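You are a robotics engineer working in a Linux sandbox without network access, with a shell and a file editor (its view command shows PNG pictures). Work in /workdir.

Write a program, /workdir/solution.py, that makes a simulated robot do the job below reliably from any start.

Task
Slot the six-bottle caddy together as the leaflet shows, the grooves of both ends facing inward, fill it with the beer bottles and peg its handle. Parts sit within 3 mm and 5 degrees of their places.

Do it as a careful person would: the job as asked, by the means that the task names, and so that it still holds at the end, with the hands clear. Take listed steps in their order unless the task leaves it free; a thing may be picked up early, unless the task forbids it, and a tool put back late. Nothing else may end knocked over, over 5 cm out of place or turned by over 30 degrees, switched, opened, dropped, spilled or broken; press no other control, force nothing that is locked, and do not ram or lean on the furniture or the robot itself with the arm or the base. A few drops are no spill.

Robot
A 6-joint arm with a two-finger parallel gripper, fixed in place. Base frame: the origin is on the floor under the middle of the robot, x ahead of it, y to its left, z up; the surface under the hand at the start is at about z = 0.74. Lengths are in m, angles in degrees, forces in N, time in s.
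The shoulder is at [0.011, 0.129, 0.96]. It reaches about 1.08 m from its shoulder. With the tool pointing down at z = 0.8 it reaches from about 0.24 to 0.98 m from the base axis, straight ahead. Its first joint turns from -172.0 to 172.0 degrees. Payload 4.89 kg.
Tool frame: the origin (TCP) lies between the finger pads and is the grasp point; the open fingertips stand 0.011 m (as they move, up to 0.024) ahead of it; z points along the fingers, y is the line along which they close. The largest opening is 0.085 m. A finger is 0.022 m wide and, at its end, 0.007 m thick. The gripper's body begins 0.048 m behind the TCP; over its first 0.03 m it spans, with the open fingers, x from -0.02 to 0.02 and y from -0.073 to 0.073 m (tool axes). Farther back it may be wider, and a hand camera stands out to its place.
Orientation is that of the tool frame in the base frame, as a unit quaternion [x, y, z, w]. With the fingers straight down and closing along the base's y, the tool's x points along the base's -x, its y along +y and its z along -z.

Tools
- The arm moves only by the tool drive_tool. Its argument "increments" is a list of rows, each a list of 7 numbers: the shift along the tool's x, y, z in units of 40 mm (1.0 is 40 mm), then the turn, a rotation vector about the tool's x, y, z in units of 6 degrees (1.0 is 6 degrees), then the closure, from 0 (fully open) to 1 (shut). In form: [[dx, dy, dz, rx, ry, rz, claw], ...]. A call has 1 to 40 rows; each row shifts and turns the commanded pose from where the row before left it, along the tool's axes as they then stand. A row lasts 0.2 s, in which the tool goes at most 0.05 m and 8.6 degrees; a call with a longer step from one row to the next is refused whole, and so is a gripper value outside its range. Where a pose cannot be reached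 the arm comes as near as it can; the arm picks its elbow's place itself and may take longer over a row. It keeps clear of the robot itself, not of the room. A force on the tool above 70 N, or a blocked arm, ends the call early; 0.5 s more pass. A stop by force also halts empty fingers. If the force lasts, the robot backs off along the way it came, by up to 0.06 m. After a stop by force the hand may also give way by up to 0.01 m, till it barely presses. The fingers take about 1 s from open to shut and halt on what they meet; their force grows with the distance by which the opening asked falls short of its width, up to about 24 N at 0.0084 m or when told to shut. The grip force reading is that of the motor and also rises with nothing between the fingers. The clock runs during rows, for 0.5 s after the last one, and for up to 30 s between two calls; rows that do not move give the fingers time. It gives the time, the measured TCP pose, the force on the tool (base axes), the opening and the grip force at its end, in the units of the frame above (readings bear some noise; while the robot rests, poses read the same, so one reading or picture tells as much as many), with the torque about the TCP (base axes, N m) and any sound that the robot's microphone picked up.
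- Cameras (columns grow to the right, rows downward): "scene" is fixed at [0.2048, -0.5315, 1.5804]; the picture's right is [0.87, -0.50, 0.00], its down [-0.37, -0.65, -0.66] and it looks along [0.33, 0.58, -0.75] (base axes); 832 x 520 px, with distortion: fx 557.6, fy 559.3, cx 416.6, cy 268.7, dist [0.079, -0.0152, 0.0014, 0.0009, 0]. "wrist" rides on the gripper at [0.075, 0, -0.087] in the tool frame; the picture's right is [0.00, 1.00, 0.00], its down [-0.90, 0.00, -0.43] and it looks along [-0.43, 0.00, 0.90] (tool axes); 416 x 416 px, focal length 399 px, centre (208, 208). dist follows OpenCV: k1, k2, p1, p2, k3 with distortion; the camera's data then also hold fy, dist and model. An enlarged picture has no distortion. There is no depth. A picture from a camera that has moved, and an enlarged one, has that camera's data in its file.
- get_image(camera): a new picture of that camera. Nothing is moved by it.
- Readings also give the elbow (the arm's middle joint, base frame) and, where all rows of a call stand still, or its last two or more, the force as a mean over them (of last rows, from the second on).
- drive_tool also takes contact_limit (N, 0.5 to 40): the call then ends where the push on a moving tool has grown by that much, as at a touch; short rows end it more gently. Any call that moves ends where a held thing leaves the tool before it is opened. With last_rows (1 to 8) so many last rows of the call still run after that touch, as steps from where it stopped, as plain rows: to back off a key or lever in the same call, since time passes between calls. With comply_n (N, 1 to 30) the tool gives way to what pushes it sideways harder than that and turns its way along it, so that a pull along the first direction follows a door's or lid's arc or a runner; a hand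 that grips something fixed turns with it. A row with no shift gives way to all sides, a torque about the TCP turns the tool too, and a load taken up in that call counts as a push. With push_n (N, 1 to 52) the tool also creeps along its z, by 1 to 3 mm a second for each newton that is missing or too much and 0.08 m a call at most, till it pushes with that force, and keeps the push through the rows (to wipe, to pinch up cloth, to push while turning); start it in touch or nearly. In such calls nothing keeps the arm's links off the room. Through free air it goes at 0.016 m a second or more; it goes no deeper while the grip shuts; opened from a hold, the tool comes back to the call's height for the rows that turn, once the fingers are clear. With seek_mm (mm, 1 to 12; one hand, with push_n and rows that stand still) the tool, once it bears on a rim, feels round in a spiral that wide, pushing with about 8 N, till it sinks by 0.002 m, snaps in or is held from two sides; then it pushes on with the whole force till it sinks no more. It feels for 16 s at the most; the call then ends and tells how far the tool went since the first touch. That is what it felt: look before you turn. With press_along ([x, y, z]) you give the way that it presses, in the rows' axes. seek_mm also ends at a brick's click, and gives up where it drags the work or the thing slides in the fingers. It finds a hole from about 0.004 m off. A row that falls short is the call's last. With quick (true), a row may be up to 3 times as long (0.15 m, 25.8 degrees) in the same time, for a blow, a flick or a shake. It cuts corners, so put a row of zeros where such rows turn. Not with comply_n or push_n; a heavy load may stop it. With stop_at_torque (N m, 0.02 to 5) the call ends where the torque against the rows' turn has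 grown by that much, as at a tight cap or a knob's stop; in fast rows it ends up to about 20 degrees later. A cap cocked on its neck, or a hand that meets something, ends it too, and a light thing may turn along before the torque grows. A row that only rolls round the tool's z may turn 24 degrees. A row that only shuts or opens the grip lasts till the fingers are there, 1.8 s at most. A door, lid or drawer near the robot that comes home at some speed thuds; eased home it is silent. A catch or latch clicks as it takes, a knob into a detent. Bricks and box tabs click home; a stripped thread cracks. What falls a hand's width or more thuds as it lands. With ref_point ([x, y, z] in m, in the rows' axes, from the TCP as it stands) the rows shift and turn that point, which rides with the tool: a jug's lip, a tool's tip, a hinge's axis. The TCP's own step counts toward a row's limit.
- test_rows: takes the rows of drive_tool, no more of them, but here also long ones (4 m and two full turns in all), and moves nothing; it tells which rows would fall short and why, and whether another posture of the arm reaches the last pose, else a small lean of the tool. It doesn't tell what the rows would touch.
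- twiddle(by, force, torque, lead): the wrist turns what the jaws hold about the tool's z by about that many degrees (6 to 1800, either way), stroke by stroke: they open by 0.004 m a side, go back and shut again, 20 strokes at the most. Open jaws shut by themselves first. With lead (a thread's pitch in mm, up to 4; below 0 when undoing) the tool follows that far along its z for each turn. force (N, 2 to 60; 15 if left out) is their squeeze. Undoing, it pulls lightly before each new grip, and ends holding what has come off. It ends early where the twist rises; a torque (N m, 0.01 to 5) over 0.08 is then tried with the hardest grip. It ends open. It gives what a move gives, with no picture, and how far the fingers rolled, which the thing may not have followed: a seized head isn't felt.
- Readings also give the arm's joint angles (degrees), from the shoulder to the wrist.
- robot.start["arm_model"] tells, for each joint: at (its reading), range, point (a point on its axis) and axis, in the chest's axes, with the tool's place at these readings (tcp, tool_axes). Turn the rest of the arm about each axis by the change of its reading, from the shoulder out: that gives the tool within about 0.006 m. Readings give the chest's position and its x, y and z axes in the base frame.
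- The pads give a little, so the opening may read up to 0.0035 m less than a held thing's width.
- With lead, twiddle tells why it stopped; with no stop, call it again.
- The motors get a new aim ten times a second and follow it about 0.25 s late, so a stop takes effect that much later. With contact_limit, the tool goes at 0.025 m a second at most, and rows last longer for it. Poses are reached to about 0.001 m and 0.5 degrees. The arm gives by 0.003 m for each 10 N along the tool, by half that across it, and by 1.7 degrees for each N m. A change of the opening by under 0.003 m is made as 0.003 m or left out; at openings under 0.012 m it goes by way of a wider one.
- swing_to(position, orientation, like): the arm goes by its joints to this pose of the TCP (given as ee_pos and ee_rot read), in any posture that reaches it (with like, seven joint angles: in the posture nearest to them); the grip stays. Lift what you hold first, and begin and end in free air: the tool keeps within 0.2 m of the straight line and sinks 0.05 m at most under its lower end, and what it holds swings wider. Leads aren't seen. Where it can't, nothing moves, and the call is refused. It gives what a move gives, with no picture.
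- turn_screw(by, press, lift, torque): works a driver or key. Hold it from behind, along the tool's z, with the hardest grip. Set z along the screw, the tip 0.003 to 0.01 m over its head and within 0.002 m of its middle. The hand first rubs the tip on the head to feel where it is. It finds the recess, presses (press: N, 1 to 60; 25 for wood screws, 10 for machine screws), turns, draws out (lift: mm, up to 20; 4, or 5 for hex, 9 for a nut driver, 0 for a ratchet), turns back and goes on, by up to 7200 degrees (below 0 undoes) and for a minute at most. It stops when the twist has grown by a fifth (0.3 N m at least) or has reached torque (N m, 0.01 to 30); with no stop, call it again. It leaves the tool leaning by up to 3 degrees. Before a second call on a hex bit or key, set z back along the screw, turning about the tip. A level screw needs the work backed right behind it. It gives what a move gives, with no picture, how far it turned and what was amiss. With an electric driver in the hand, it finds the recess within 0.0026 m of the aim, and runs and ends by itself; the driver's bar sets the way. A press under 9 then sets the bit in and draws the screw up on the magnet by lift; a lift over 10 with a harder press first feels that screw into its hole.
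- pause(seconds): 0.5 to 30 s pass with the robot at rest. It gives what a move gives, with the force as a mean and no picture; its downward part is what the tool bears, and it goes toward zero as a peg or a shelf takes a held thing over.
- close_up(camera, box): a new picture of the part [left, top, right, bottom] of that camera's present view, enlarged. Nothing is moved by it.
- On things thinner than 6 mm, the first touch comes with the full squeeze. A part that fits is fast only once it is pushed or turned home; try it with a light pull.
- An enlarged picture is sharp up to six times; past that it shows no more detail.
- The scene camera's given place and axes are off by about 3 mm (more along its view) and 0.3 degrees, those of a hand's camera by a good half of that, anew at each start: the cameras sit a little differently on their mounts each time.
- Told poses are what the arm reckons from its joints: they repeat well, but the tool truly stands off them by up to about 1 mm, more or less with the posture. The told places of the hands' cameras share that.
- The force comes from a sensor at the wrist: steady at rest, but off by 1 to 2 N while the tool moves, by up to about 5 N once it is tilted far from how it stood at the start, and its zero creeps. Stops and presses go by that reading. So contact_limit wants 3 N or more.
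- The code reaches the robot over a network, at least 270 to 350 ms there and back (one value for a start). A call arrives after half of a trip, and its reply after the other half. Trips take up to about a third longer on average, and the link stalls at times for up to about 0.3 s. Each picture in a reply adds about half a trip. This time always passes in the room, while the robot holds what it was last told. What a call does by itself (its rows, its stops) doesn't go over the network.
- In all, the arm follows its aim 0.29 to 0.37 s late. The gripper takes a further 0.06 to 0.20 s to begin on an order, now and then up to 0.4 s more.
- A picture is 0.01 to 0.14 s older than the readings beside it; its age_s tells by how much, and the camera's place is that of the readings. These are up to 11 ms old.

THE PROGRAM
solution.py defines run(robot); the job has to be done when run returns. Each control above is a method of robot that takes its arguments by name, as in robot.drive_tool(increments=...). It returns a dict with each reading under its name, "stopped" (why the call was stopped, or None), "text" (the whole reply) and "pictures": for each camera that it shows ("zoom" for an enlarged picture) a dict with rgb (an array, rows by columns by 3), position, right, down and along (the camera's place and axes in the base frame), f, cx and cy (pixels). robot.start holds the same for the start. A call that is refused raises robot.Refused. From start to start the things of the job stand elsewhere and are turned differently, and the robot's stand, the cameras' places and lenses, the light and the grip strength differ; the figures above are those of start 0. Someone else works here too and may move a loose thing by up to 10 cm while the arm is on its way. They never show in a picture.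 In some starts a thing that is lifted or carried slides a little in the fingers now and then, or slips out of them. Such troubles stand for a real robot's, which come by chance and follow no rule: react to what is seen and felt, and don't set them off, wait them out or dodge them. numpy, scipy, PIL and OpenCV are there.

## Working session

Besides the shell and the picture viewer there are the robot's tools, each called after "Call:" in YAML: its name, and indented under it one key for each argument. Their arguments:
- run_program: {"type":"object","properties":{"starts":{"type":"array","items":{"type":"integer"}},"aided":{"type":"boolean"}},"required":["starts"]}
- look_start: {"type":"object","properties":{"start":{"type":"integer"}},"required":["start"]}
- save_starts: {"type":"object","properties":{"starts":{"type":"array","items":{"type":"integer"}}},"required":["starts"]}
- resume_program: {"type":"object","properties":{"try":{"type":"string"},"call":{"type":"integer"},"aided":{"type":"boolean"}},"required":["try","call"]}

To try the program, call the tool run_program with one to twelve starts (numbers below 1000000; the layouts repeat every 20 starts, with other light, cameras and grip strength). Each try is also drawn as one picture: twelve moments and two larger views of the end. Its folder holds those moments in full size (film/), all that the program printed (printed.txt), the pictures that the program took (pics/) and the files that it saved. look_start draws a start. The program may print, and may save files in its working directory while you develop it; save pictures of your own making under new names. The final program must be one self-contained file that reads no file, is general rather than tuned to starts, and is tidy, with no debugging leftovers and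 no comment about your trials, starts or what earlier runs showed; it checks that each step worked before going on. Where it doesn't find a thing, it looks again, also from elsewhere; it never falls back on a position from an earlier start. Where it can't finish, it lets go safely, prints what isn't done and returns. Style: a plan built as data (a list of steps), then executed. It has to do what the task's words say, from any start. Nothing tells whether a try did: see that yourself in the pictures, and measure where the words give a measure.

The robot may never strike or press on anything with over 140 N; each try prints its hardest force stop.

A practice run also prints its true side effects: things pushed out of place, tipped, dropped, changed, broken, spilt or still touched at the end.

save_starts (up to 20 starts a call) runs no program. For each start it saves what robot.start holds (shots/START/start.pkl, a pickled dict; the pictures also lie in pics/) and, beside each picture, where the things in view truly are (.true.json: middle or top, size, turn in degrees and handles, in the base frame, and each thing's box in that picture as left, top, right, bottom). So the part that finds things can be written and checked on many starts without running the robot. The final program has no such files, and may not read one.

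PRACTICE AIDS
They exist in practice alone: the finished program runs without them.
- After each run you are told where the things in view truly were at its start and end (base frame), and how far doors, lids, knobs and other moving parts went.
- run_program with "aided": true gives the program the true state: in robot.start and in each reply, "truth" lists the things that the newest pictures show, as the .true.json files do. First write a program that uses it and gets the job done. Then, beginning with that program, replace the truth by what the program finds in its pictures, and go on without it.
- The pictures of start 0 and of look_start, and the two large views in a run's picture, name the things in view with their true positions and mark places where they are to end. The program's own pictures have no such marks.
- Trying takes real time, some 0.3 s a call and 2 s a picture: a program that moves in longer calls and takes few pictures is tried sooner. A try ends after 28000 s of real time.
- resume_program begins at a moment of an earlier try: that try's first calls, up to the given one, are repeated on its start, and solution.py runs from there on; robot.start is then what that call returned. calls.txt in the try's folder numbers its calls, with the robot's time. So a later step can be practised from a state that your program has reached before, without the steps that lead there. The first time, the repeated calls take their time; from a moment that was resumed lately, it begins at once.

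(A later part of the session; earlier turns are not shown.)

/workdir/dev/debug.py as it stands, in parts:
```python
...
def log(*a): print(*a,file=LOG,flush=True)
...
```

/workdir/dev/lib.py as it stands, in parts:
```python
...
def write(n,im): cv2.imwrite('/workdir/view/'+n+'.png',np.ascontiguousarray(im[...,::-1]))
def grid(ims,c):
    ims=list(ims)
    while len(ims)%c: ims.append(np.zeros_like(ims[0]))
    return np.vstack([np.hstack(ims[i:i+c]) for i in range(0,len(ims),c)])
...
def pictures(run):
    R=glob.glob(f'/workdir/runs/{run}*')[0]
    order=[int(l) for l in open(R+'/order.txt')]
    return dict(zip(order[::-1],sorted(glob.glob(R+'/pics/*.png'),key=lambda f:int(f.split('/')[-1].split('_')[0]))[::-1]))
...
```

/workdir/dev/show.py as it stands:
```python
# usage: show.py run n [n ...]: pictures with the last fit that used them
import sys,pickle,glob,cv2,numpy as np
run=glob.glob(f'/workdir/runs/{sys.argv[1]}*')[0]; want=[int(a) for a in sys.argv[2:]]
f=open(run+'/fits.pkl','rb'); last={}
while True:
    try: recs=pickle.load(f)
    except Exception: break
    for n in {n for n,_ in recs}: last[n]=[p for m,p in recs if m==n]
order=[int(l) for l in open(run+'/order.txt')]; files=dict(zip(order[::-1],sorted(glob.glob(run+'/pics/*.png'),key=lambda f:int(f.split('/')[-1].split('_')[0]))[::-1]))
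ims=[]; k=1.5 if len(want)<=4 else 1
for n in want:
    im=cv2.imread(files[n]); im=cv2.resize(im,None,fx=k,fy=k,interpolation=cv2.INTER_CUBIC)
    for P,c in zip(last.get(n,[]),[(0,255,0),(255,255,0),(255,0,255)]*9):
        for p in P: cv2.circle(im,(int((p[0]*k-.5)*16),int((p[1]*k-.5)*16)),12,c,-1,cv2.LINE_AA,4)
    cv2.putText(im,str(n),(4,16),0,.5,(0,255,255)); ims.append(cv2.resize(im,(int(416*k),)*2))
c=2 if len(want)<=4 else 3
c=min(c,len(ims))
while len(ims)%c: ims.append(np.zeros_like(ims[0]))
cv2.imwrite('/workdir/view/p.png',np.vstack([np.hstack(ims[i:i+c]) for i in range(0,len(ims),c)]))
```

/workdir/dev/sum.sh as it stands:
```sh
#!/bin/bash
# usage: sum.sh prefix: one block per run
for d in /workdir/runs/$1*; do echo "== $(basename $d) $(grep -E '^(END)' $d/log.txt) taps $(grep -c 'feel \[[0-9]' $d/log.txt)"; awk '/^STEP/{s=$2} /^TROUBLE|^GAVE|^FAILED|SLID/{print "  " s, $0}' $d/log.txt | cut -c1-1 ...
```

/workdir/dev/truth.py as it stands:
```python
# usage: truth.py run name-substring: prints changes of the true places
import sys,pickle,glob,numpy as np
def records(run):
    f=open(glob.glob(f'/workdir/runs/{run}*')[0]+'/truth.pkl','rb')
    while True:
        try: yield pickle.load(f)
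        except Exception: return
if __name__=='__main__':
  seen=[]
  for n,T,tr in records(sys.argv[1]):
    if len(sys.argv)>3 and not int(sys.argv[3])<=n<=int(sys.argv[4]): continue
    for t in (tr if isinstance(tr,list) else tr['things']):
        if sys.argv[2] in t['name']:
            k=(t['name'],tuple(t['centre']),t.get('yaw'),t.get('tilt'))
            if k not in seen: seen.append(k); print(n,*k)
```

Call:
run_program:
  starts: [40,41,42,43,44,45,46,47,48,49,53,57]
  aided: true

```text
start 40: the program ran to its end; ended at 1281 s after 657 calls; force stops 0; side effects: none; picture: runs/030_start40/film.png
truly, at the start (base frame, m): caddy floor middle [0.628, 0.085, 0.749], turned -153.0 degrees; caddy end middle [0.632, 0.508, 0.854], turned -90.0 degrees; caddy end middle [0.632, -0.336, 0.854], turned 90.0 degrees; handle peg middle [0.622, -0.132, 0.766], turned 90.0 degrees; maple slat middle [0.614, 0.424, 0.765], turned 0.0 degrees; maple slat middle [0.614, 0.322, 0.765], turned 0.0 degrees; red slat middle [0.614, 0.458, 0.765], turned 0.0 degrees; red slat middle [0.614, 0.356, 0.765], turned 0.0 degrees; maple slat middle [0.614, 0.288, 0.765], turned 0.0 degrees; maple slat middle [0.614, 0.39, 0.765], turned 0.0 degrees; long divider middle [0.435, 0.39, 0.784], turned -90.0 degrees; short divider middle [0.479, 0.463, 0.781], turned -90.0 degrees; short divider middle [0.479, 0.317, 0.781], turned -90.0 degrees; small beer bottle middle [0.472, -0.192, 0.837], turned -150.0 degrees; small beer bottle middle [0.572, -0.192, 0.837], turned -125.0 degrees; small beer bottle middle [0.672, -0.192, 0.837], turned -100.0 degrees
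truly, at the end (base frame, m): caddy floor middle [0.627, 0.085, 0.749], turned -153.0 degrees; caddy end middle [0.719, 0.131, 0.852], turned -153.0 degrees; handle peg middle [0.591, -0.368, 0.762], turned 30.0 degrees; caddy end middle [0.536, 0.039, 0.852], turned 27.0 degrees; handle peg middle [0.622, -0.132, 0.766], turned 90.0 degrees; maple slat middle [0.658, 0.027, 0.772], turned 27.0 degrees; maple slat middle [0.656, 0.026, 0.828], turned 27.0 degrees; red slat middle [0.657, 0.026, 0.8], turned 27.0 degrees; red slat middle [0.597, 0.144, 0.8], turned 27.0 degrees; maple slat middle [0.598, 0.144, 0.828], turned 27.0 degrees; maple slat middle [0.597, 0.143, 0.772], turned 27.0 degrees; long divider middle [0.627, 0.085, 0.785], turned -153.0 degrees; short divider middle [0.597, 0.07, 0.788], turned 117.0 degrees; short divider middle [0.657, 0.101, 0.788], turned 117.0 degrees; small beer bottle middle [0.472, -0.192, 0.837], turned -150.0 degrees; small beer bottle middle [0.572, -0.192, 0.837], turned -125.0 degrees
1 40 the caddy is not where it was
2 208 the end does not go in
5 298 the red slat slipped out of the fingers
12 553 the bottle caught on its way
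12 577 the bottle caught on its way
12 601 the bottle caught on its way
12 625 the bottle caught on its way
gave up 12 the bottle caught on its way

start 41: the program ran to its end; ended at 1420 s after 710 calls; force stops 0; side effects: none; picture: runs/030_start41/film.png
truly, at the start (base frame, m): caddy floor middle [0.765, 0.198, 0.749], turned -171.0 degrees; caddy end middle [0.782, 0.608, 0.854], turned -90.0 degrees; handle peg middle [0.672, -0.032, 0.766], turned 90.0 degrees; caddy end middle [0.782, -0.236, 0.854], turned 90.0 degrees; handle peg middle [0.772, -0.032, 0.766], turned 90.0 degrees; maple slat middle [0.764, 0.524, 0.765], turned 0.0 degrees; maple slat middle [0.764, 0.422, 0.765], turned 0.0 degrees; red slat middle [0.764, 0.558, 0.765], turned 0.0 degrees; red slat middle [0.764, 0.456, 0.765], turned 0.0 degrees; maple slat middle [0.764, 0.388, 0.765], turned 0.0 degrees; maple slat middle [0.764, 0.49, 0.765], turned 0.0 degrees; long divider middle [0.585, 0.49, 0.784], turned -90.0 degrees; short divider middle [0.629, 0.563, 0.781], turned -90.0 degrees; short divider middle [0.629, 0.417, 0.781], turned -90.0 degrees; small beer bottle middle [0.622, -0.092, 0.837], turned -150.0 degrees; small beer bottle middle [0.722, -0.092, 0.837], turned -125.0 degrees
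truly, at the end (base frame, m): caddy floor middle [0.765, 0.198, 0.749], turned -171.0 degrees; caddy end middle [0.664, 0.183, 0.852], turned 9.0 degrees; handle peg middle [0.65, 0.181, 0.952], turned 128.0 degrees; caddy end middle [0.866, 0.214, 0.852], turned -171.0 degrees; handle peg middle [0.881, 0.217, 0.952], turned -31.0 degrees; maple slat middle [0.776, 0.134, 0.828], turned 9.0 degrees; red slat middle [0.776, 0.134, 0.8], turned 9.0 degrees; red slat middle [0.756, 0.264, 0.8], turned 9.0 degrees; maple slat middle [0.756, 0.264, 0.828], turned 9.0 degrees; maple slat middle [0.755, 0.264, 0.772], turned 9.0 degrees; long divider middle [0.765, 0.198, 0.785], turned -171.0 degrees; short divider middle [0.732, 0.194, 0.788], turned 99.0 degrees; short divider middle [0.798, 0.204, 0.788], turned 99.0 degrees; small beer bottle middle [0.692, 0.22, 0.841], turned -111.0 degrees; small beer bottle middle [0.759, 0.232, 0.841], turned -86.0 degrees; small beer bottle middle [0.825, 0.242, 0.841], turned -61.0 degrees
done

start 42: the program ran to its end; ended at 2028 s after 1075 calls; force stops 0; side effects: none; picture: runs/030_start42/film.png
truly, at the start (base frame, m): caddy floor middle [0.706, 0.08, 0.749], turned -87.0 degrees; caddy end middle [0.688, 0.504, 0.854], turned -96.0 degrees; handle peg middle [0.551, -0.148, 0.766], turned 92.0 degrees; caddy end middle [0.668, -0.348, 0.854], turned 92.0 degrees; handle peg middle [0.651, -0.145, 0.766], turned 92.0 degrees; maple slat middle [0.661, 0.423, 0.765], turned -6.0 degrees; maple slat middle [0.65, 0.322, 0.765], turned -6.0 degrees; red slat middle [0.665, 0.457, 0.765], turned -6.0 degrees; red slat middle [0.653, 0.355, 0.765], turned -6.0 degrees; maple slat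 middle [0.646, 0.288, 0.765], turned -6.0 degrees; maple slat middle [0.657, 0.389, 0.765], turned -6.0 degrees; long divider middle [0.479, 0.409, 0.784], turned -96.0 degrees; short divider middle [0.531, 0.477, 0.781], turned -96.0 degrees; short divider middle [0.515, 0.332, 0.781], turned -96.0 degrees; small beer bottle middle [0.503, -0.21, 0.837], turned -148.0 degrees; small beer bottle middle [0.603, -0.206, 0.837], turned -123.0 degrees
truly, at the end (base frame, m): caddy floor middle [0.657, 0.079, 0.749], turned -78.0 degrees; caddy end middle [0.635, 0.179, 0.852], turned -77.0 degrees; handle peg middle [0.551, -0.148, 0.766], turned 92.0 degrees; caddy end middle [0.679, -0.021, 0.852], turned 103.0 degrees; handle peg middle [0.651, -0.145, 0.766], turned 92.0 degrees; maple slat middle [0.721, 0.093, 0.772], turned -77.0 degrees; maple slat middle [0.726, 0.11, 0.818], turned -71.0 degrees; red slat middle [0.721, 0.094, 0.8], turned -77.0 degrees; red slat middle [0.593, 0.064, 0.8], turned -77.0 degrees; maple slat middle [0.592, 0.064, 0.828], turned -78.0 degrees; maple slat middle [0.593, 0.064, 0.772], turned -77.0 degrees; long divider middle [0.657, 0.079, 0.785], turned 102.0 degrees; short divider middle [0.665, 0.046, 0.788], turned -168.0 degrees; short divider middle [0.65, 0.111, 0.788], turned -168.0 degrees; small beer bottle middle [0.503, -0.21, 0.837], turned -148.0 degrees; small beer bottle middle [0.624, 0.072, 0.841], turned -113.0 degrees
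7 224 the maple slat slipped out of the fingers
11 375 the fingers met something at the short divider
11 505 the short divider does not go in
11 618 the short divider does not go in
12 750 the bottle caught on its way
12 775 the bottle caught on its way
12 800 the bottle caught on its way
12 825 the bottle caught on its way
16 975 the bottle caught on its way
16 999 the bottle caught on its way
16 1021 the bottle caught on its way
16 1044 the bottle caught on its way
gave up 16 the bottle caught on its way

start 43: the program ran to its end; ended at 967 s after 481 calls; force stops 0; side effects: none; picture: runs/030_start43/film.png
truly, at the start (base frame, m): caddy floor middle [0.653, 0.07, 0.749], turned -164.0 degrees; caddy end middle [0.704, 0.507, 0.854], turned -94.0 degrees; handle peg middle [0.572, -0.14, 0.766], turned 92.0 degrees; caddy end middle [0.688, -0.341, 0.854], turned 92.0 degrees; handle peg middle [0.672, -0.137, 0.766], turned 92.0 degrees; maple slat middle [0.68, 0.424, 0.765], turned -4.0 degrees; maple slat middle [0.673, 0.323, 0.765], turned -4.0 degrees; red slat middle [0.683, 0.458, 0.765], turned -4.0 degrees; red slat middle [0.675, 0.356, 0.765], turned -4.0 degrees; maple slat middle [0.671, 0.289, 0.765], turned -4.0 degrees; maple slat middle [0.678, 0.39, 0.765], turned -4.0 degrees; long divider middle [0.499, 0.403, 0.784], turned -94.0 degrees; short divider middle [0.549, 0.473, 0.781], turned -94.0 degrees; short divider middle [0.538, 0.327, 0.781], turned -94.0 degrees; small beer bottle middle [0.523, -0.201, 0.837], turned -148.0 degrees; small beer bottle middle [0.623, -0.198, 0.837], turned -123.0 degrees
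truly, at the end (base frame, m): caddy floor middle [0.653, 0.07, 0.749], turned -164.0 degrees; caddy end middle [0.752, 0.098, 0.852], turned -164.0 degrees; handle peg middle [0.572, -0.14, 0.766], turned 92.0 degrees; caddy end middle [0.555, 0.042, 0.852], turned 16.0 degrees; handle peg middle [0.672, -0.137, 0.766], turned 92.0 degrees; maple slat middle [0.672, 0.007, 0.772], turned 16.0 degrees; maple slat middle [0.672, 0.006, 0.828], turned 16.0 degrees; red slat middle [0.672, 0.006, 0.8], turned 16.0 degrees; red slat middle [0.635, 0.133, 0.8], turned 16.0 degrees; maple slat middle [0.635, 0.134, 0.828], turned 16.0 degrees; maple slat middle [0.636, 0.133, 0.772], turned 16.0 degrees; long divider middle [0.654, 0.07, 0.785], turned -164.0 degrees; short divider middle [0.621, 0.061, 0.788], turned 106.0 degrees; short divider middle [0.686, 0.079, 0.788], turned 106.0 degrees; small beer bottle middle [0.523, -0.201, 0.837], turned -148.0 degrees; small beer bottle middle [0.623, -0.198, 0.837], turned -123.0 degrees
12 379 the bottle caught on its way
12 402 the bottle caught on its way
12 427 the bottle caught on its way
12 450 the bottle caught on its way
gave up 12 the bottle caught on its way

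start 44: the program ran to its end; ended at 923 s after 374 calls; force stops 0; side effects: none; picture: runs/030_start44/film.png
truly, at the start (base frame, m): caddy floor middle [0.748, 0.14, 0.749], turned -88.0 degrees; caddy end middle [0.773, 0.559, 0.854], turned -91.0 degrees; handle peg middle [0.61, -0.356, 0.746], turned 178.0 degrees; caddy end middle [0.776, -0.299, 0.854], turned 87.0 degrees; handle peg middle [0.776, -0.095, 0.766], turned 87.0 degrees; maple slat middle [0.754, 0.476, 0.765], turned -1.0 degrees; maple slat middle [0.752, 0.374, 0.765], turned -1.0 degrees; red slat middle [0.754, 0.51, 0.765], turned -1.0 degrees; red slat middle [0.753, 0.408, 0.765], turned -1.0 degrees; maple slat middle [0.752, 0.34, 0.765], turned -1.0 degrees; maple slat middle [0.753, 0.442, 0.765], turned -1.0 degrees; long divider middle [0.574, 0.444, 0.784], turned -91.0 degrees; short divider middle [0.619, 0.516, 0.781], turned -91.0 degrees; short divider middle [0.617, 0.37, 0.781], turned -91.0 degrees; small beer bottle middle [0.623, -0.147, 0.837], turned -153.0 degrees; small beer bottle middle [0.723, -0.152, 0.837], turned -128.0 degrees
truly, at the end (base frame, m): caddy floor middle [0.748, 0.14, 0.749], turned -88.0 degrees; caddy end middle [0.753, 0.038, 0.852], turned 92.0 degrees; handle peg middle [0.61, -0.356, 0.746], turned 178.0 degrees; caddy end middle [0.744, 0.242, 0.852], turned -87.0 degrees; maple slat middle [0.814, 0.143, 0.772], turned -87.0 degrees; maple slat middle [0.814, 0.142, 0.828], turned -87.0 degrees; red slat middle [0.814, 0.143, 0.8], turned -87.0 degrees; red slat middle [0.683, 0.137, 0.8], turned -87.0 degrees; maple slat middle [0.683, 0.136, 0.828], turned -88.0 degrees; maple slat middle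 [0.682, 0.136, 0.772], turned -88.0 degrees; long divider middle [0.574, 0.445, 0.784], turned -91.0 degrees; short divider middle [0.619, 0.516, 0.781], turned -91.0 degrees; short divider middle [0.617, 0.37, 0.781], turned -91.0 degrees; small beer bottle middle [0.623, -0.147, 0.837], turned -153.0 degrees; small beer bottle middle [0.723, -0.152, 0.837], turned -128.0 degrees; small beer bottle middle [0.823, -0.157, 0.837], turned -103.0 degrees
9 240 the long divider slipped out of the fingers
9 295 the long divider was not found again
9 304 the fingers missed the long divider
9 361 the long divider was not found again
gave up 9 the fingers missed the long divider

start 45: the program ran to its end; ended at 1393 s after 699 calls; force stops 0; side effects: none; picture: runs/030_start45/film.png
truly, at the start (base frame, m): caddy floor middle [0.758, 0.101, 0.749], turned 2.0 degrees; caddy end middle [0.82, 0.503, 0.854], turned -95.0 degrees; handle peg middle [0.631, -0.149, 0.766], turned 96.0 degrees; caddy end middle [0.762, -0.34, 0.854], turned 96.0 degrees; handle peg middle [0.884, -0.269, 0.762], turned 107.0 degrees; maple slat middle [0.794, 0.421, 0.765], turned -5.0 degrees; maple slat middle [0.785, 0.319, 0.765], turned -5.0 degrees; red slat middle [0.797, 0.454, 0.765], turned -5.0 degrees; red slat middle [0.788, 0.353, 0.765], turned -5.0 degrees; maple slat middle [0.781, 0.285, 0.765], turned -5.0 degrees; maple slat middle [0.791, 0.387, 0.765], turned -5.0 degrees; long divider middle [0.613, 0.403, 0.784], turned -95.0 degrees; short divider middle [0.663, 0.472, 0.781], turned -95.0 degrees; short divider middle [0.65, 0.326, 0.781], turned -95.0 degrees; small beer bottle middle [0.588, -0.214, 0.837], turned -144.0 degrees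; small beer bottle middle [0.687, -0.203, 0.837], turned -119.0 degrees
truly, at the end (base frame, m): caddy floor middle [0.758, 0.101, 0.749], turned 2.0 degrees; caddy end middle [0.656, 0.098, 0.852], turned 2.0 degrees; handle peg middle [0.642, 0.097, 0.952], turned 122.0 degrees; caddy end middle [0.861, 0.105, 0.852], turned -178.0 degrees; handle peg middle [0.875, 0.105, 0.952], turned 34.0 degrees; maple slat middle [0.761, 0.036, 0.772], turned 2.0 degrees; maple slat middle [0.761, 0.036, 0.828], turned 2.0 degrees; red slat middle [0.761, 0.036, 0.8], turned 2.0 degrees; red slat middle [0.757, 0.167, 0.8], turned 2.0 degrees; maple slat middle [0.757, 0.167, 0.828], turned 2.0 degrees; maple slat middle [0.757, 0.167, 0.772], turned 2.0 degrees; long divider middle [0.759, 0.101, 0.785], turned -178.0 degrees; short divider middle [0.725, 0.1, 0.788], turned 92.0 degrees; short divider middle [0.792, 0.103, 0.788], turned 92.0 degrees; small beer bottle middle [0.69, 0.132, 0.841], turned -118.0 degrees; small beer bottle middle [0.757, 0.134, 0.841], turned -93.0 degrees
20 626 the peg is not where it was
done

start 46: the program ran to its end; ended at 1000 s after 514 calls; force stops 0; side effects: none; picture: runs/030_start46/film.png
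truly, at the start (base frame, m): caddy floor middle [0.612, 0.131, 0.749], turned -92.0 degrees; caddy end middle [0.661, 0.553, 0.854], turned -94.0 degrees; handle peg middle [0.522, -0.082, 0.766], turned 90.0 degrees; caddy end middle [0.632, -0.286, 0.854], turned 90.0 degrees; handle peg middle [0.474, -0.314, 0.762], turned -68.0 degrees; maple slat middle [0.638, 0.47, 0.765], turned -4.0 degrees; maple slat middle [0.631, 0.368, 0.765], turned -4.0 degrees; red slat middle [0.64, 0.504, 0.765], turned -4.0 degrees; red slat middle [0.633, 0.402, 0.765], turned -4.0 degrees; maple slat middle [0.629, 0.334, 0.765], turned -4.0 degrees; maple slat middle [0.635, 0.436, 0.765], turned -4.0 degrees; long divider middle [0.457, 0.447, 0.784], turned -94.0 degrees; short divider middle [0.505, 0.517, 0.781], turned -94.0 degrees; short divider middle [0.496, 0.371, 0.781], turned -94.0 degrees; small beer bottle middle [0.472, -0.142, 0.837], turned -150.0 degrees; small beer bottle middle [0.572, -0.142, 0.837], turned -125.0 degrees
truly, at the end (base frame, m): caddy floor middle [0.612, 0.131, 0.749], turned -92.0 degrees; caddy end middle [0.617, 0.233, 0.852], turned -92.0 degrees; handle peg middle [0.522, -0.082, 0.766], turned 90.0 degrees; caddy end middle [0.608, 0.029, 0.852], turned 88.0 degrees; handle peg middle [0.474, -0.314, 0.762], turned -68.0 degrees; maple slat middle [0.679, 0.129, 0.828], turned 88.0 degrees; red slat middle [0.679, 0.129, 0.8], turned 88.0 degrees; red slat middle [0.547, 0.134, 0.8], turned 88.0 degrees; maple slat middle [0.547, 0.134, 0.828], turned 88.0 degrees; maple slat middle [0.547, 0.134, 0.772], turned 88.0 degrees; long divider middle [0.612, 0.131, 0.785], turned -92.0 degrees; short divider middle [0.611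, 0.098, 0.788], turned 177.0 degrees; short divider middle [0.614, 0.165, 0.788], turned 178.0 degrees; small beer bottle middle [0.472, -0.142, 0.837], turned -150.0 degrees; small beer bottle middle [0.572, -0.142, 0.837], turned -125.0 degrees; small beer bottle middle [0.672, -0.142, 0.837], turned -100.0 degrees
12 409 the bottle caught on its way
12 433 the bottle caught on its way
12 459 the bottle caught on its way
12 482 the bottle caught on its way
gave up 12 the bottle caught on its way

start 47: the program ran to its end; ended at 658 s after 343 calls; force stops 0; side effects: none; picture: runs/030_start47/film.png
truly, at the start (base frame, m): caddy floor middle [0.642, 0.181, 0.749], turned -99.0 degrees; caddy end middle [0.711, 0.601, 0.854], turned -95.0 degrees; handle peg middle [0.563, -0.045, 0.766], turned 90.0 degrees; caddy end middle [0.672, -0.249, 0.854], turned 90.0 degrees; handle peg middle [0.663, -0.045, 0.766], turned 90.0 degrees; maple slat middle [0.685, 0.519, 0.765], turned -5.0 degrees; maple slat middle [0.676, 0.418, 0.765], turned -5.0 degrees; red slat middle [0.688, 0.553, 0.765], turned -5.0 degrees; red slat middle [0.679, 0.451, 0.765], turned -5.0 degrees; maple slat middle [0.673, 0.384, 0.765], turned -5.0 degrees; maple slat middle [0.682, 0.485, 0.765], turned -5.0 degrees; long divider middle [0.504, 0.501, 0.784], turned -95.0 degrees; short divider middle [0.554, 0.57, 0.781], turned -95.0 degrees; short divider middle [0.541, 0.425, 0.781], turned -95.0 degrees; small beer bottle middle [0.513, -0.104, 0.837], turned -150.0 degrees; small beer bottle middle [0.613, -0.105, 0.837], turned -125.0 degrees
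truly, at the end (base frame, m): caddy floor middle [0.642, 0.181, 0.749], turned -99.0 degrees; caddy end middle [0.626, 0.08, 0.852], turned 81.0 degrees; handle peg middle [0.563, -0.045, 0.766], turned 90.0 degrees; caddy end middle [0.658, 0.282, 0.852], turned -99.0 degrees; handle peg middle [0.663, -0.045, 0.766], turned 90.0 degrees; maple slat middle [0.707, 0.171, 0.772], turned 81.0 degrees; maple slat middle [0.676, 0.418, 0.765], turned -5.0 degrees; red slat middle [0.707, 0.17, 0.8], turned 81.0 degrees; red slat middle [0.689, 0.45, 0.77], turned -5.0 degrees; maple slat middle [0.673, 0.384, 0.765], turned -5.0 degrees; maple slat middle [0.577, 0.191, 0.772], turned 81.0 degrees; long divider middle [0.504, 0.501, 0.784], turned -95.0 degrees; short divider middle [0.554, 0.57, 0.781], turned -95.0 degrees; short divider middle [0.541, 0.425, 0.781], turned -95.0 degrees; small beer bottle middle [0.513, -0.104, 0.837], turned -150.0 degrees; small beer bottle middle [0.613, -0.105, 0.837], turned -125.0 degrees
6 248 the red slat caught on its way
6 270 the red slat caught on its way
6 286 the red slat caught on its way
6 308 the red slat caught on its way
gave up 6 the red slat caught on its way

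start 48: the program ran to its end; ended at 1532 s after 825 calls; force stops 0; side effects: none; picture: runs/030_start48/film.png
truly, at the start (base frame, m): caddy floor middle [0.705, 0.06, 0.749], turned -169.0 degrees; caddy end middle [0.742, 0.513, 0.854], turned -88.0 degrees; handle peg middle [0.637, -0.141, 0.766], turned 90.0 degrees; caddy end middle [0.745, -0.346, 0.854], turned 90.0 degrees; handle peg middle [0.737, -0.142, 0.766], turned 90.0 degrees; maple slat middle [0.727, 0.429, 0.765], turned 2.0 degrees; maple slat middle [0.731, 0.327, 0.765], turned 2.0 degrees; red slat middle [0.726, 0.463, 0.765], turned 2.0 degrees; red slat middle [0.73, 0.361, 0.765], turned 2.0 degrees; maple slat middle [0.732, 0.293, 0.765], turned 2.0 degrees; maple slat middle [0.728, 0.395, 0.765], turned 2.0 degrees; long divider middle [0.549, 0.388, 0.784], turned -88.0 degrees; short divider middle [0.59, 0.462, 0.781], turned -88.0 degrees; short divider middle [0.596, 0.317, 0.781], turned -88.0 degrees; small beer bottle middle [0.587, -0.201, 0.837], turned -150.0 degrees; small beer bottle middle [0.687, -0.202, 0.837], turned -125.0 degrees
truly, at the end (base frame, m): caddy floor middle [0.706, 0.061, 0.749], turned -170.0 degrees; caddy end middle [0.807, 0.08, 0.852], turned -170.0 degrees; handle peg middle [0.591, 0.04, 0.952], turned 109.0 degrees; caddy end middle [0.605, 0.043, 0.852], turned 10.0 degrees; handle peg middle [0.821, 0.082, 0.952], turned 26.0 degrees; maple slat middle [0.718, -0.003, 0.772], turned 10.0 degrees; maple slat middle [0.719, -0.003, 0.828], turned 10.0 degrees; red slat middle [0.719, -0.004, 0.8], turned 10.0 degrees; red slat middle [0.695, 0.126, 0.8], turned 10.0 degrees; maple slat middle [0.695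, 0.126, 0.828], turned 10.0 degrees; maple slat middle [0.695, 0.126, 0.772], turned 10.0 degrees; long divider middle [0.706, 0.061, 0.785], turned -170.0 degrees; short divider middle [0.672, 0.055, 0.788], turned 100.0 degrees; short divider middle [0.739, 0.067, 0.788], turned -80.0 degrees; small beer bottle middle [0.634, 0.081, 0.841], turned -109.0 degrees; small beer bottle middle [0.699, 0.094, 0.841], turned -84.0 degrees
14 449 the bottle caught on its way
14 473 the bottle caught on its way
done

start 49: the program ran to its end; ended at 1010 s after 495 calls; force stops 0; side effects: none; picture: runs/030_start49/film.png
truly, at the start (base frame, m): caddy floor middle [0.738, 0.189, 0.749], turned -92.0 degrees; caddy end middle [0.782, 0.608, 0.854], turned -90.0 degrees; handle peg middle [0.639, -0.036, 0.766], turned 91.0 degrees; caddy end middle [0.753, -0.238, 0.854], turned 91.0 degrees; handle peg middle [0.739, -0.034, 0.766], turned 91.0 degrees; maple slat middle [0.764, 0.524, 0.765], turned 0.0 degrees; maple slat middle [0.764, 0.422, 0.765], turned 0.0 degrees; red slat middle [0.764, 0.558, 0.765], turned 0.0 degrees; red slat middle [0.764, 0.456, 0.765], turned 0.0 degrees; maple slat middle [0.764, 0.388, 0.765], turned 0.0 degrees; maple slat middle [0.764, 0.49, 0.765], turned 0.0 degrees; long divider middle [0.585, 0.49, 0.784], turned -90.0 degrees; short divider middle [0.629, 0.563, 0.781], turned -90.0 degrees; short divider middle [0.629, 0.417, 0.781], turned -90.0 degrees; small beer bottle middle [0.59, -0.097, 0.837], turned -149.0 degrees; small beer bottle middle [0.69, -0.095, 0.837], turned -124.0 degrees
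truly, at the end (base frame, m): caddy floor middle [0.738, 0.189, 0.749], turned -92.0 degrees; caddy end middle [0.734, 0.087, 0.852], turned 88.0 degrees; handle peg middle [0.639, -0.036, 0.766], turned 91.0 degrees; caddy end middle [0.742, 0.291, 0.852], turned -92.0 degrees; maple slat middle [0.804, 0.187, 0.772], turned 88.0 degrees; maple slat middle [0.804, 0.187, 0.828], turned 88.0 degrees; red slat middle [0.804, 0.187, 0.8], turned 88.0 degrees; red slat middle [0.672, 0.191, 0.8], turned 88.0 degrees; maple slat middle [0.672, 0.191, 0.828], turned 88.0 degrees; maple slat middle [0.672, 0.191, 0.772], turned 88.0 degrees; long divider middle [0.738, 0.189, 0.785], turned -92.0 degrees; short divider middle [0.737, 0.155, 0.788], turned 178.0 degrees; short divider middle [0.74, 0.223, 0.788], turned 178.0 degrees; small beer bottle middle [0.59, -0.097, 0.837], turned -149.0 degrees; small beer bottle middle [0.69, -0.095, 0.837], turned -124.0 degrees; small beer bottle middle [0.79, -0.093, 0.837], turned -99.0 degrees
12 390 the bottle caught on its way
12 413 the bottle caught on its way
12 438 the bottle caught on its way
12 462 the bottle caught on its way
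gave up 12 the bottle caught on its way

start 53: the program ran to its end; ended at 1611 s after 843 calls; force stops 0; side effects: none; picture: runs/030_start53/film.png
truly, at the start (base frame, m): caddy floor middle [0.591, 0.142, 0.749], turned -4.0 degrees; caddy end middle [0.657, 0.549, 0.854], turned -100.0 degrees; handle peg middle [0.37, -0.1, 0.746], turned -97.0 degrees; caddy end middle [0.632, -0.286, 0.854], turned 90.0 degrees; handle peg middle [0.622, -0.082, 0.766], turned 90.0 degrees; maple slat middle [0.625, 0.469, 0.765], turned -10.0 degrees; maple slat middle [0.608, 0.368, 0.765], turned -10.0 degrees; red slat middle [0.631, 0.502, 0.765], turned -10.0 degrees; red slat middle [0.614, 0.402, 0.765], turned -10.0 degrees; maple slat middle [0.602, 0.335, 0.765], turned -10.0 degrees; maple slat middle [0.62, 0.435, 0.765], turned -10.0 degrees; long divider middle [0.443, 0.465, 0.784], turned -100.0 degrees; short divider middle [0.499, 0.53, 0.781], turned -100.0 degrees; short divider middle [0.474, 0.386, 0.781], turned -100.0 degrees; small beer bottle middle [0.472, -0.142, 0.837], turned -150.0 degrees; small beer bottle middle [0.572, -0.142, 0.837], turned -125.0 degrees
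truly, at the end (base frame, m): caddy floor middle [0.591, 0.141, 0.749], turned -4.0 degrees; caddy end middle [0.694, 0.134, 0.852], turned 176.0 degrees; handle peg middle [0.37, -0.1, 0.746], turned -97.0 degrees; caddy end middle [0.489, 0.149, 0.852], turned -4.0 degrees; handle peg middle [0.707, 0.133, 0.952], turned -139.0 degrees; maple slat middle [0.587, 0.076, 0.772], turned -4.0 degrees; maple slat middle [0.588, 0.075, 0.828], turned -4.0 degrees; red slat middle [0.587, 0.075, 0.8], turned -4.0 degrees; red slat middle [0.597, 0.207, 0.8], turned -4.0 degrees; maple slat middle [0.597, 0.207, 0.828], turned -4.0 degrees; maple slat middle [0.596, 0.207, 0.772], turned -4.0 degrees; long divider middle [0.592, 0.141, 0.785], turned 176.0 degrees; short divider middle [0.558, 0.143, 0.788], turned 86.0 degrees; short divider middle [0.625, 0.139, 0.788], turned 86.0 degrees; small beer bottle middle [0.526, 0.179, 0.841], turned -124.0 degrees; small beer bottle middle [0.594, 0.175, 0.841], turned -100.0 degrees
12 420 the bottle caught on its way
12 446 the bottle caught on its way
19 681 the handle caught on its way
21 809 the peg is not where it was
21 831 no way to bring the peg to its place
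21 834 no way to bring the peg to its place
21 837 no way to bring the peg to its place
gave up 21 no way to bring the peg to its place

start 57: the program ran to its end; ended at 1112 s after 553 calls; force stops 0; side effects: none; picture: runs/030_start57/film.png
truly, at the start (base frame, m): caddy floor middle [0.644, 0.192, 0.749], turned -86.0 degrees; caddy end middle [0.666, 0.614, 0.854], turned -88.0 degrees; handle peg middle [0.74, -0.15, 0.762], turned 88.0 degrees; caddy end middle [0.632, -0.236, 0.854], turned 90.0 degrees; handle peg middle [0.622, -0.032, 0.766], turned 90.0 degrees; maple slat middle [0.651, 0.529, 0.765], turned 2.0 degrees; maple slat middle [0.654, 0.427, 0.765], turned 2.0 degrees; red slat middle [0.65, 0.563, 0.765], turned 2.0 degrees; red slat middle [0.653, 0.461, 0.765], turned 2.0 degrees; maple slat middle [0.655, 0.393, 0.765], turned 2.0 degrees; maple slat middle [0.652, 0.495, 0.765], turned 2.0 degrees; long divider middle [0.473, 0.489, 0.784], turned -88.0 degrees; short divider middle [0.515, 0.564, 0.781], turned -88.0 degrees; short divider middle [0.52, 0.418, 0.781], turned -88.0 degrees; small beer bottle middle [0.472, -0.092, 0.837], turned -150.0 degrees; small beer bottle middle [0.572, -0.092, 0.837], turned -125.0 degrees
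truly, at the end (base frame, m): caddy floor middle [0.644, 0.192, 0.749], turned -86.0 degrees; caddy end middle [0.637, 0.294, 0.852], turned -86.0 degrees; handle peg middle [0.74, -0.15, 0.762], turned 88.0 degrees; caddy end middle [0.651, 0.09, 0.852], turned 94.0 degrees; handle peg middle [0.622, -0.032, 0.766], turned 90.0 degrees; maple slat middle [0.71, 0.197, 0.772], turned 94.0 degrees; maple slat middle [0.71, 0.197, 0.828], turned 94.0 degrees; red slat middle [0.71, 0.196, 0.8], turned 94.0 degrees; red slat middle [0.579, 0.188, 0.8], turned 94.0 degrees; maple slat middle [0.578, 0.187, 0.828], turned 94.0 degrees; maple slat middle [0.579, 0.188, 0.772], turned 94.0 degrees; long divider middle [0.644, 0.192, 0.785], turned -86.0 degrees; short divider middle [0.646, 0.159, 0.788], turned -176.0 degrees; short divider middle [0.642, 0.225, 0.788], turned -176.0 degrees; small beer bottle middle [0.472, -0.092, 0.837], turned -150.0 degrees; small beer bottle middle [0.572, -0.092, 0.837], turned -125.0 degrees
12 441 the bottle caught on its way
12 468 the bottle caught on its way
12 494 the bottle caught on its way
12 519 the bottle caught on its way
gave up 12 the bottle caught on its way
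```

```bash
cd /workdir; dev/sum.sh 030 40 | grep -v "bottle caught" | cut -c1-100; awk '/^STEP 12/,/^TROUBLE/' runs/030_start43/log.txt | tail -4 | cut -c1-140
```

```text
== 030_start40 END call 648 real 1242 cpu 83 taps 14
  1 TROUBLE 40 Missing('the caddy is not where it was')
  2 TROUBLE 208 Trouble('the end does not go in')
  2   SLID [-0.27 -0.   -0.65 -0.   -1.1   0.01]
  5 TROUBLE 298 Missing('the red slat slipped out of the fingers')
  8   SLID [-0.08 -0.4  10.43  0.   -0.05 -0.03]
  12   SLID [-0.93  0.07  5.14  0.04  0.03 -0.  ]
== 030_start41 END call 707 real 1431 cpu 107 taps 6
  4   SLID [-0.12  0.01  2.93 -0.01 -0.1   0.  ]
  12   SLID [ 1.43  0.08  7.6   0.03 -0.44 -0.  ]
== 030_start42 END call 1066 real 2270 cpu 155 taps 39
  3   SLID [ 0.4  -0.05  0.41  0.01  2.58  0.02]
  6   SLID [-1.1   0.06  0.98  0.01  3.83 -0.  ]
  7 TROUBLE 224 Missing('the maple slat slipped out of the fingers')
  11 TROUBLE 375 Missing('the fingers met something at the short divider')
  11 TROUBLE 505 Trouble('the short divider does not go in')
  11 TROUBLE 618 Trouble('the short divider does not go in')
  12   SLID [-0.43 -0.41 11.07 -0.08 -0.57 -0.  ]
  12   SLID [-2.58  0.37  4.17  0.14  0.69  0.  ]
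== 030_start43 END call 473 real 896 cpu 55 taps 1
== 030_start44 END call 370 real 788 cpu 59 taps 0
  9 TROUBLE 240 Missing('the long divider slipped out of the fingers')
  9 TROUBLE 295 Trouble('the long divider was not found again')
  9 TROUBLE 304 Missing('the fingers missed the long divider')
  9 TROUBLE 361 Trouble('the long divider was not found again')
  9 GAVE UP Missing('the fingers missed the long divider')
== 030_start45 END call 696 real 1385 cpu 94 taps 0
  20 TROUBLE 626 Missing('the peg is not where it was')
== 030_start46 END call 505 real 942 cpu 59 taps 3
== 030_start47 END call 335 real 591 cpu 35 taps 5
  6   SLID [-0.22  0.14  6.85  0.    0.24  0.02]
  6   SLID [ 0.71 -0.08 -6.25  0.   -1.51 -0.03]
  6 TROUBLE 248 Trouble('the red slat caught on its way')
  6 TROUBLE 270 Trouble('the red slat caught on its way')
  6 TROUBLE 286 Trouble('the red slat caught on its way')
  6 TROUBLE 308 Trouble('the red slat caught on its way')
  6 GAVE UP Trouble('the red slat caught on its way')
== 030_start48 END call 822 real 1699 cpu 125 taps 13
  2   SLID [ 0.8   0.01  4.83  0.02 -0.3   0.01]
  6   SLID [ 0.44  0.06  1.69  0.01  3.11 -0.06]
  9   SLID [-0.62  0.06 10.91  0.02 -2.88 -0.06]
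  11   SLID [ 0.97  0.21  0.47 -0.01 -4.52 -0.02]
== 030_start49 END call 486 real 943 cpu 68 taps 1
  3   SLID [-0.09 -0.11 -3.14 -0.    0.5   0.01]
  9   SLID [-1.35  0.04 11.16 -0.01  2.66 -0.  ]
== 030_start53 END call 840 real 1811 cpu 137 taps 15
  2   SLID [ 0.02 -0.02  3.2   0.07  0.1   0.02]
  4   SLID [-1.22  0.16  1.69  0.01  4.17  0.  ]
  6   SLID [-1.38  0.04  1.53  0.01  4.26  0.02]
  12   SLID [-2.05  0.22  3.8   0.05  0.56  0.  ]
  19 TROUBLE 681 Trouble('the handle caught on its way')
  21 TROUBLE 809 Missing('the peg is not where it was')
  21 TROUBLE 831 Trouble('no way to bring the peg to its place')
  21 TROUBLE 834 Trouble('no way to bring the peg to its place')
  21 TROUBLE 837 Trouble('no way to bring the peg to its place')
  21 GAVE UP Trouble('no way to bring the peg to its place')
== 030_start57 END call 544 real 1012 cpu 57 taps 7
  8   SLID [-0.41 -0.03  1.21 -0.01  1.25  0.02]
  9   SLID [-1.05 -0.09  2.34 -0.   -0.88  0.09]
  align 378 [-0.36 -0.16  1.19]
  feel [] level 3.0 left 9.2 miss [-0.36 -0.16  9.19] felt [0. 0. 0. 0. 0. 0.]
   d379 t736 r9 [727.8  56.  926. ] F [-0.1  0.2 -2.6] M [-0.   -0.01 -0.  ] w25.5 {'contact_limit': 8} stopped in row 7: the force on the t
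TROUBLE 379 Trouble('the bottle caught on its way')
```

```bash
cd /workdir && cat > dev/seg.sh <<'E'
#!/bin/bash
# usage: seg.sh run n0 n1 [width]: compact log between two calls
awk -v a=$2 -v b=$3 '/^   d[0-9]+/{n=substr($1,2)+0} n>=a&&n<=b' /workdir/runs/$1*/log.txt | sed -E "s/^   d/d/; s/ t[0-9]+ / /; s/\{'contact_limit': ([0-9.]+)\}/<\1>/; s/stopped in row ([0-9]+): the force.*/STOP\1/; s/\[ +/[/g; s/ +\]/]/g; s/ +/ /g" | cut -c1-${4:-130}
E
chmod +x dev/seg.sh; dev/seg.sh 030_start42 214 262; python3 dev/truth.py 030_start42 floor | head; echo;  python3 dev/truth.py 030_start42 "maple slat" 215 290 | tail -8
```

```text
d216 r28 [622. 323.5 832.8] F [-0.2 -0.3 1.2] M [0.02 -0. 0.01] w22.0 
 fit [217, 218] [0.11 -0.06 0.17 -0.01 -0. 0.08] sup [0.97 0.7] [250 590] 0.1s
 fit [217, 218] [0.07 -0.06 0.17 -0.01 -0. 0.08] sup [0.96 0.69] [251 591] 0.2s
 fit [219] [-0.35 -0.04 0. 0. 0. -0.01] sup [0.98] [168] 0.0s
d220 r10 [622.2 323.6 787.1] F [-0.1 -0.5 0.5] M [-0. -0.01 -0.] w22.0 <6> 
 fit [221] [0.02 0.39 -0.08 0. 0. -0.02] sup [0.98] [133] 0.0s
d222 r1 [622.2 323.6 787.] F [-0.1 -0.2 0.8] M [0.02 -0.02 0.] w6.0 
d223 r5 [622.1 323.6 802.7] F [-0.2 0.2 -0.1] M [0.01 0.01 -0.01] w6.0 
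d224 r28 [621.4 323.5 996.2] F [-0.6 -0.7 0.3] M [0.01 0.01 -0.02] w0.0 stopped in row 11: the held thing left the tool; the comma
TROUBLE 224 Missing('the maple slat slipped out of the fingers')
d227 r1 [621.4 323.6 996.1] F [-0.6 -0.7 0.4] M [0. 0.01 -0.02] w30.0 
d228 r14 [539.5 391.6 1169.7] F [-0.3 -0.5 0.7] M [0.01 -0.02 -0.01] w30.0 
d231 r19 [632.7 289.4 1041.] F [-0.3 0. 0.7] M [0.02 0. 0.02] w30.0 
d233 r23 [632.6 352.9 1041.4] F [-0.5 -0.4 0.6] M [0.01 -0.01 0.] w30.0 
 confirm [232, 234] [651.14 324.77 782.94 -10.51 0.74 -6.33] [0.64 0.74] [0. 0.]
 choose [651.14 324.77 782.94] grip [0] roll 29
d235 r1 [632.4 352.9 1041.4] F [-0.4 -0.4 0.6] M [0.02 -0.02 0.] w22.0 
d236 r17 [624.5 337.5 835.] F [-0.6 -0.2 0.7] M [0. -0.03 0.01] w22.0 
 fit [237] [-1.59 -0.37 0. 0. 0. -0.04] sup [0.8] [172] 0.0s
d238 r10 [620.7 329.6 790.] F [-0.5 -0.7 0.8] M [0.01 -0.03 0.01] w22.0 <6> 
 fit [239] [0.04 0. 0. 0. 0. -0.07] sup [0.74] [133] 0.0s
d240 r1 [620.8 329.7 790.1] F [-0.7 -0.8 0.7] M [0.01 -0.03 -0.01] w6.0 
d241 r5 [622. 332.7 805.4] F [-1. -0.5 -0.2] M [0.03 -0.03 -0.] w6.0 
d242 r26 [770.8 109.3 1016.7] F [-0.3 0.1 1.] M [0. 0. 0.02] w6.0 
 fit [243, 244] [0.36 0.11 0.02 0.01 0.01 -0.03] [0.11 0.4 0.01 0. -0.03 0.04] sup [0.9 0.93 0.61 0.37] [387 898 79 112] 0.4s
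d245 r11 [770. 110.5 897.7] F [-0.1 -0.1 0.4] M [0.01 -0.02 0.] w6.0 
d246 r3 [770.5 110.3 889.] F [-0.4 -0.5 1.2] M [0.01 -0. -0.] w6.0 <4.0> 
 advance 39.0 -> 39.1
 fit [247, 248] [0.61 0.02 0.21 -0.02 -0. 0.03] [-0.03 0.5 -0. 0. 0.08 0.07] sup [0.9 0.96 0.56 0.41] [195 1069 81 87] 0.4s
d249 r4 [770.3 110.4 888.8] F [-0.2 -0.5 1.] M [0.01 -0. 0.] w6.0 
d250 r4 [770.1 110.4 888.6] F [-0.1 -0.2 0.3] M [0.01 -0.01 0.01] w6.0 
d252 r4 [769.3 110.8 888.3] F [0. -0.3 0.6] M [0.01 -0.01 -0.01] w6.0 
d254 r4 [769.7 111.4 889.3] F [-0.6 -0.7 -0.1] M [0.01 -0. -0.01] w6.0 
d255 r4 [770.3 111.1 889.] F [-0.3 -0.2 0.1] M [-0.01 -0.02 -0.] w6.0 
d256 r4 [769.8 110.3 889.] F [-0.2 -0.6 -0.1] M [0.01 -0.01 -0.] w6.0 
 align 256 [0.52 -0.13 -0.01 0.51 -0.28 0.09]
d257 r2 [769.8 110.3 881.] F [-0.1 0.1 0.5] M [0.01 -0.02 0.01] w6.0 
d258 r2 [769.7 110.3 874.9] F [-0.4 -0.4 0.9] M [-0.01 -0. -0.] w6.0 
 feel [] level 34.0 left 24.9 miss [0.51 -0.23 24.89 0.51 -0.38 24.99] felt [0. 0. 0. 0. 0. 0.]
d259 r13 [770.1 110.5 849.8] F [-0.4 -0.4 2.4] M [-0.13 -0. -0.] w6.0 <5> STOP12
 advance 0.0 -> -0.0
d260 r1 [769.9 110.6 849.8] F [-0.4 -0.3 0.7] M [-0. -0.01 -0.] w22.0 
d261 r6 [769.7 110.6 894.1] F [-0.5 -0.5 -0.2] M [0.02 -0.01 -0.02] w22.0 
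 fit [262, 263] [0.15 0.21 0. -0.02 -0.01 -0.05] [-0. -1.33 0.02 0. -0. -0.1] sup [0.79 0.96 0.61 0.65] [400 1021 162 75] 0.3s
 placed [0.45 -1.08 0.23 0.01 -0.01 -0.05] floor [706.56 79.18 758.66 -0.01 -0.02 92.5]
STEP 8 maple slat call 263 real 496 cpu 28
 choose [647.22 286.84 779.68] grip [0] roll 21
2 caddy floor (0.706, 0.08, 0.749) -87.0 0
412 caddy floor (0.705, 0.08, 0.749) -87.0 0
416 caddy floor (0.704, 0.08, 0.749) -87.0 0
427 caddy floor (0.703, 0.08, 0.749) -87.0 0
431 caddy floor (0.702, 0.08, 0.749) -86.0 0
435 caddy floor (0.701, 0.08, 0.749) -86.0 0
443 caddy floor (0.699, 0.08, 0.749) -86.0 0
446 caddy floor (0.698, 0.08, 0.749) -86.0 0
451 caddy floor (0.696, 0.08, 0.749) -85.0 0
454 caddy floor (0.699, 0.081, 0.749) -86.0 0

253 maple slat (0.768, 0.135, 0.892) -87.0 15
262 maple slat (0.769, 0.135, 0.851) -88.0 13
273 maple slat (0.639, 0.076, 0.995) -88.0 0
277 maple slat (0.641, 0.078, 0.867) -87.0 1
280 maple slat (0.641, 0.076, 0.867) -88.0 0
282 maple slat (0.64, 0.076, 0.867) -88.0 0
286 maple slat (0.641, 0.076, 0.866) -87.0 0
288 maple slat (0.641, 0.076, 0.867) -87.0 0
```

```bash
cd /workdir && python3 dev/show.py 030_start42 225 232 234 239 244 263
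```

```text
(no output)
```

View /workdir/view/p.png

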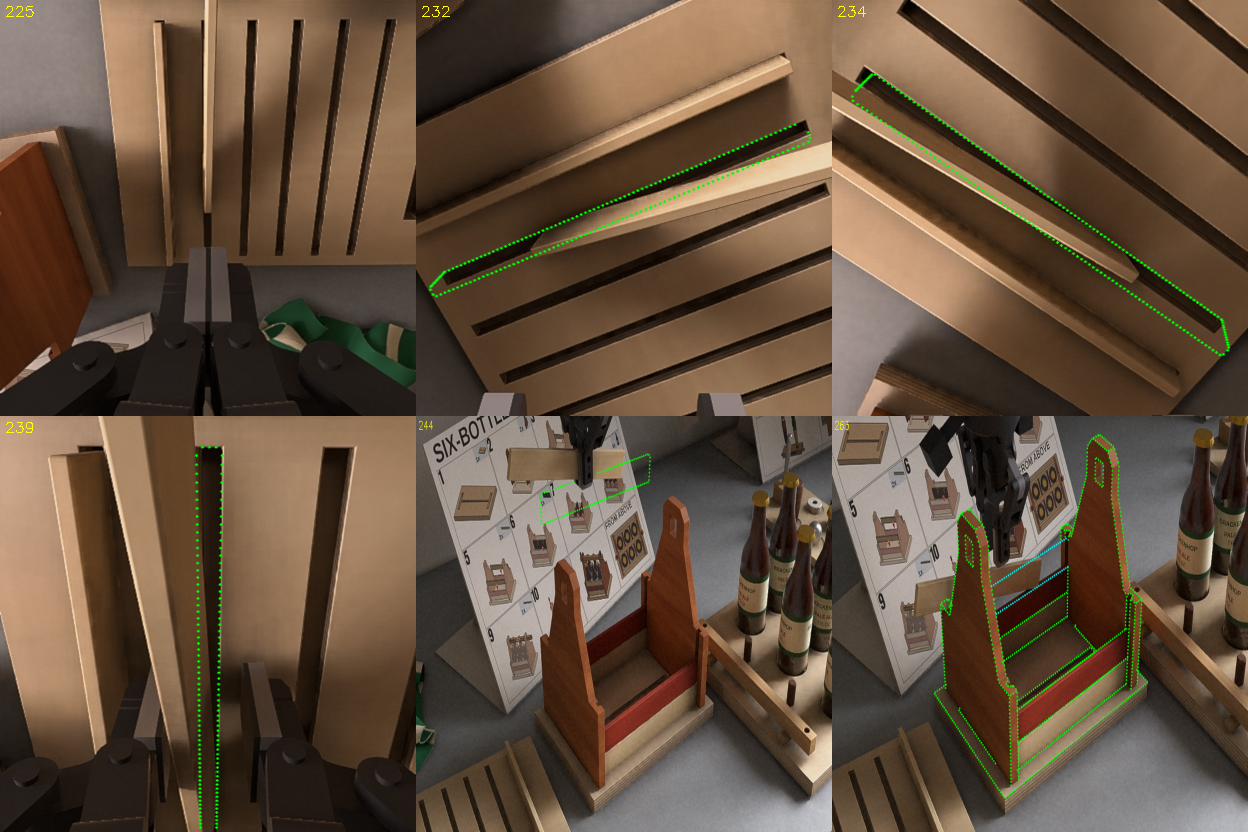

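```bash
cd /workdir && dev/seg.sh 030_start44 238 241 200; dev/seg.sh 030_start40 296 299 200;  grep -h "left the tool" runs/030_start4[024]/log.txt | cut -c130-400; grep -h -E "^ *(224|240|298) " runs/030_start4[024]/calls.txt | cut -c1-200; python3 dev/truth.py 030_start44 "long div"; python3 dev/truth.py 030_start40 "red slat" 285 312; grep -E "confirm|part\?" runs/030_start44/log.txt | head -8; cat > /tmp/t.py <<'E'
exec(open('/workdir/dev/lib.py').read())
ims=[]
for r,ns in (('030_start44',(241,242,246)),('030_start40',(299,300,306))):
    P=pictures(r)
    for n in ns:
        n=min(k for k in P if k>=n); im=cv2.imread(P[n])[...,::-1]; ims.append(cv2.resize(im,(416,416)))
write('p',grid(ims,3))
E
python3 /tmp/t.py
```

```text
d238 r1 [574.2 458.6 817.5] F [0.4 -0.2 0.5] M [0.01 -0.02 0.02] w9.0 
d239 r4 [574.1 458.6 833.2] F [0. 0.1 -1.] M [0.01 0.01 -0.03] w9.0 
d240 r40 [580.9 449.3 1075.4] F [-0.9 0.5 0.] M [0.01 0.02 -0.02] w0.0 stopped in row 14: the held thing left the tool; the command {'heard': 'thud', 'stopped in row 14': 'the held thing left the tool
TROUBLE 240 Missing('the long divider slipped out of the fingers')
d296 r1 [585.7 458.2 787.9] F [0.6 0.3 0.9] M [0.01 -0.04 0.03] w6.0 
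d297 r4 [585.6 457.8 804.1] F [0.7 0.2 -0.3] M [-0. -0.01 0.01] w6.0 
d298 r35 [585.2 458.3 895.8] F [0.7 -0.1 -0.6] M [-0.01 0.01 0.02] w0.0 stopped in row 7: the held thing left the tool; the commande {'stopped in row 7': 'the held thing left the tool; the commanded p
TROUBLE 298 Missing('the red slat slipped out of the fingers')
l; the commande {'stopped in row 7': 'the held thing left the tool; the commanded pose is now the measured one'} 
ol; the command {'stopped in row 11': 'the held thing left the tool; the commanded pose is now the measured one'} 
 tool; the command {'heard': 'thud', 'stopped in row 14': 'the held thing left the tool; the commanded pose is now the measured one'} 
224 417.1 s drive_tool
240 449.8 s close_up
298 553.6 s drive_tool
224 453.1 s drive_tool
240 486.4 s drive_tool
298 592.2 s drive_tool
224 503.8 s drive_tool
240 537.3 s drive_tool
298 702.7 s drive_tool
2 long divider (0.574, 0.444, 0.784) -91.0 0
241 long divider (0.574, 0.445, 0.784) -91.0 1
242 long divider (0.575, 0.445, 0.784) -91.0 0
245 long divider (0.574, 0.445, 0.784) -91.0 0
288 red slat (0.614, 0.458, 0.765) 0.0 0
288 red slat (0.614, 0.356, 0.765) 0.0 0
299 red slat (0.613, 0.458, 0.765) 0.0 0
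  confirm [258, 260] [686.33 288.   806.45   0.     0.    -0.81] [0.28 0.5 ] [0.   0.01]
  confirm [266, 268] [730.47 345.44 826.53   0.     0.   179.19] [0.64 0.17] [0. 0.]
  confirm [272, 274] [817.59 285.92 806.47   0.     0.    -0.9 ] [0.28 0.43] [0. 0.]
  confirm [276, 278] [770.61 286.75 806.49   0.     0.    -0.88] [0.27 0.53] [0. 0.]
  confirm [286, 288] [687.05 287.75 806.48   0.     0.    -0.8 ] [0.25 0.48] [0.   0.01]
  confirm [322, 324] [683.39 287.8  806.5    0.     0.    -0.82] [0.25 0.5 ] [0. 0.]
  confirm [326, 328] [686.16 287.71 806.55   0.     0.    -0.81] [0.27 0.5 ] [0.   0.01]
  confirm [336, 338] [749.62 406.73 826.82   0.     0.   179.1 ] [0.44 0.43] [0. 0.]
```

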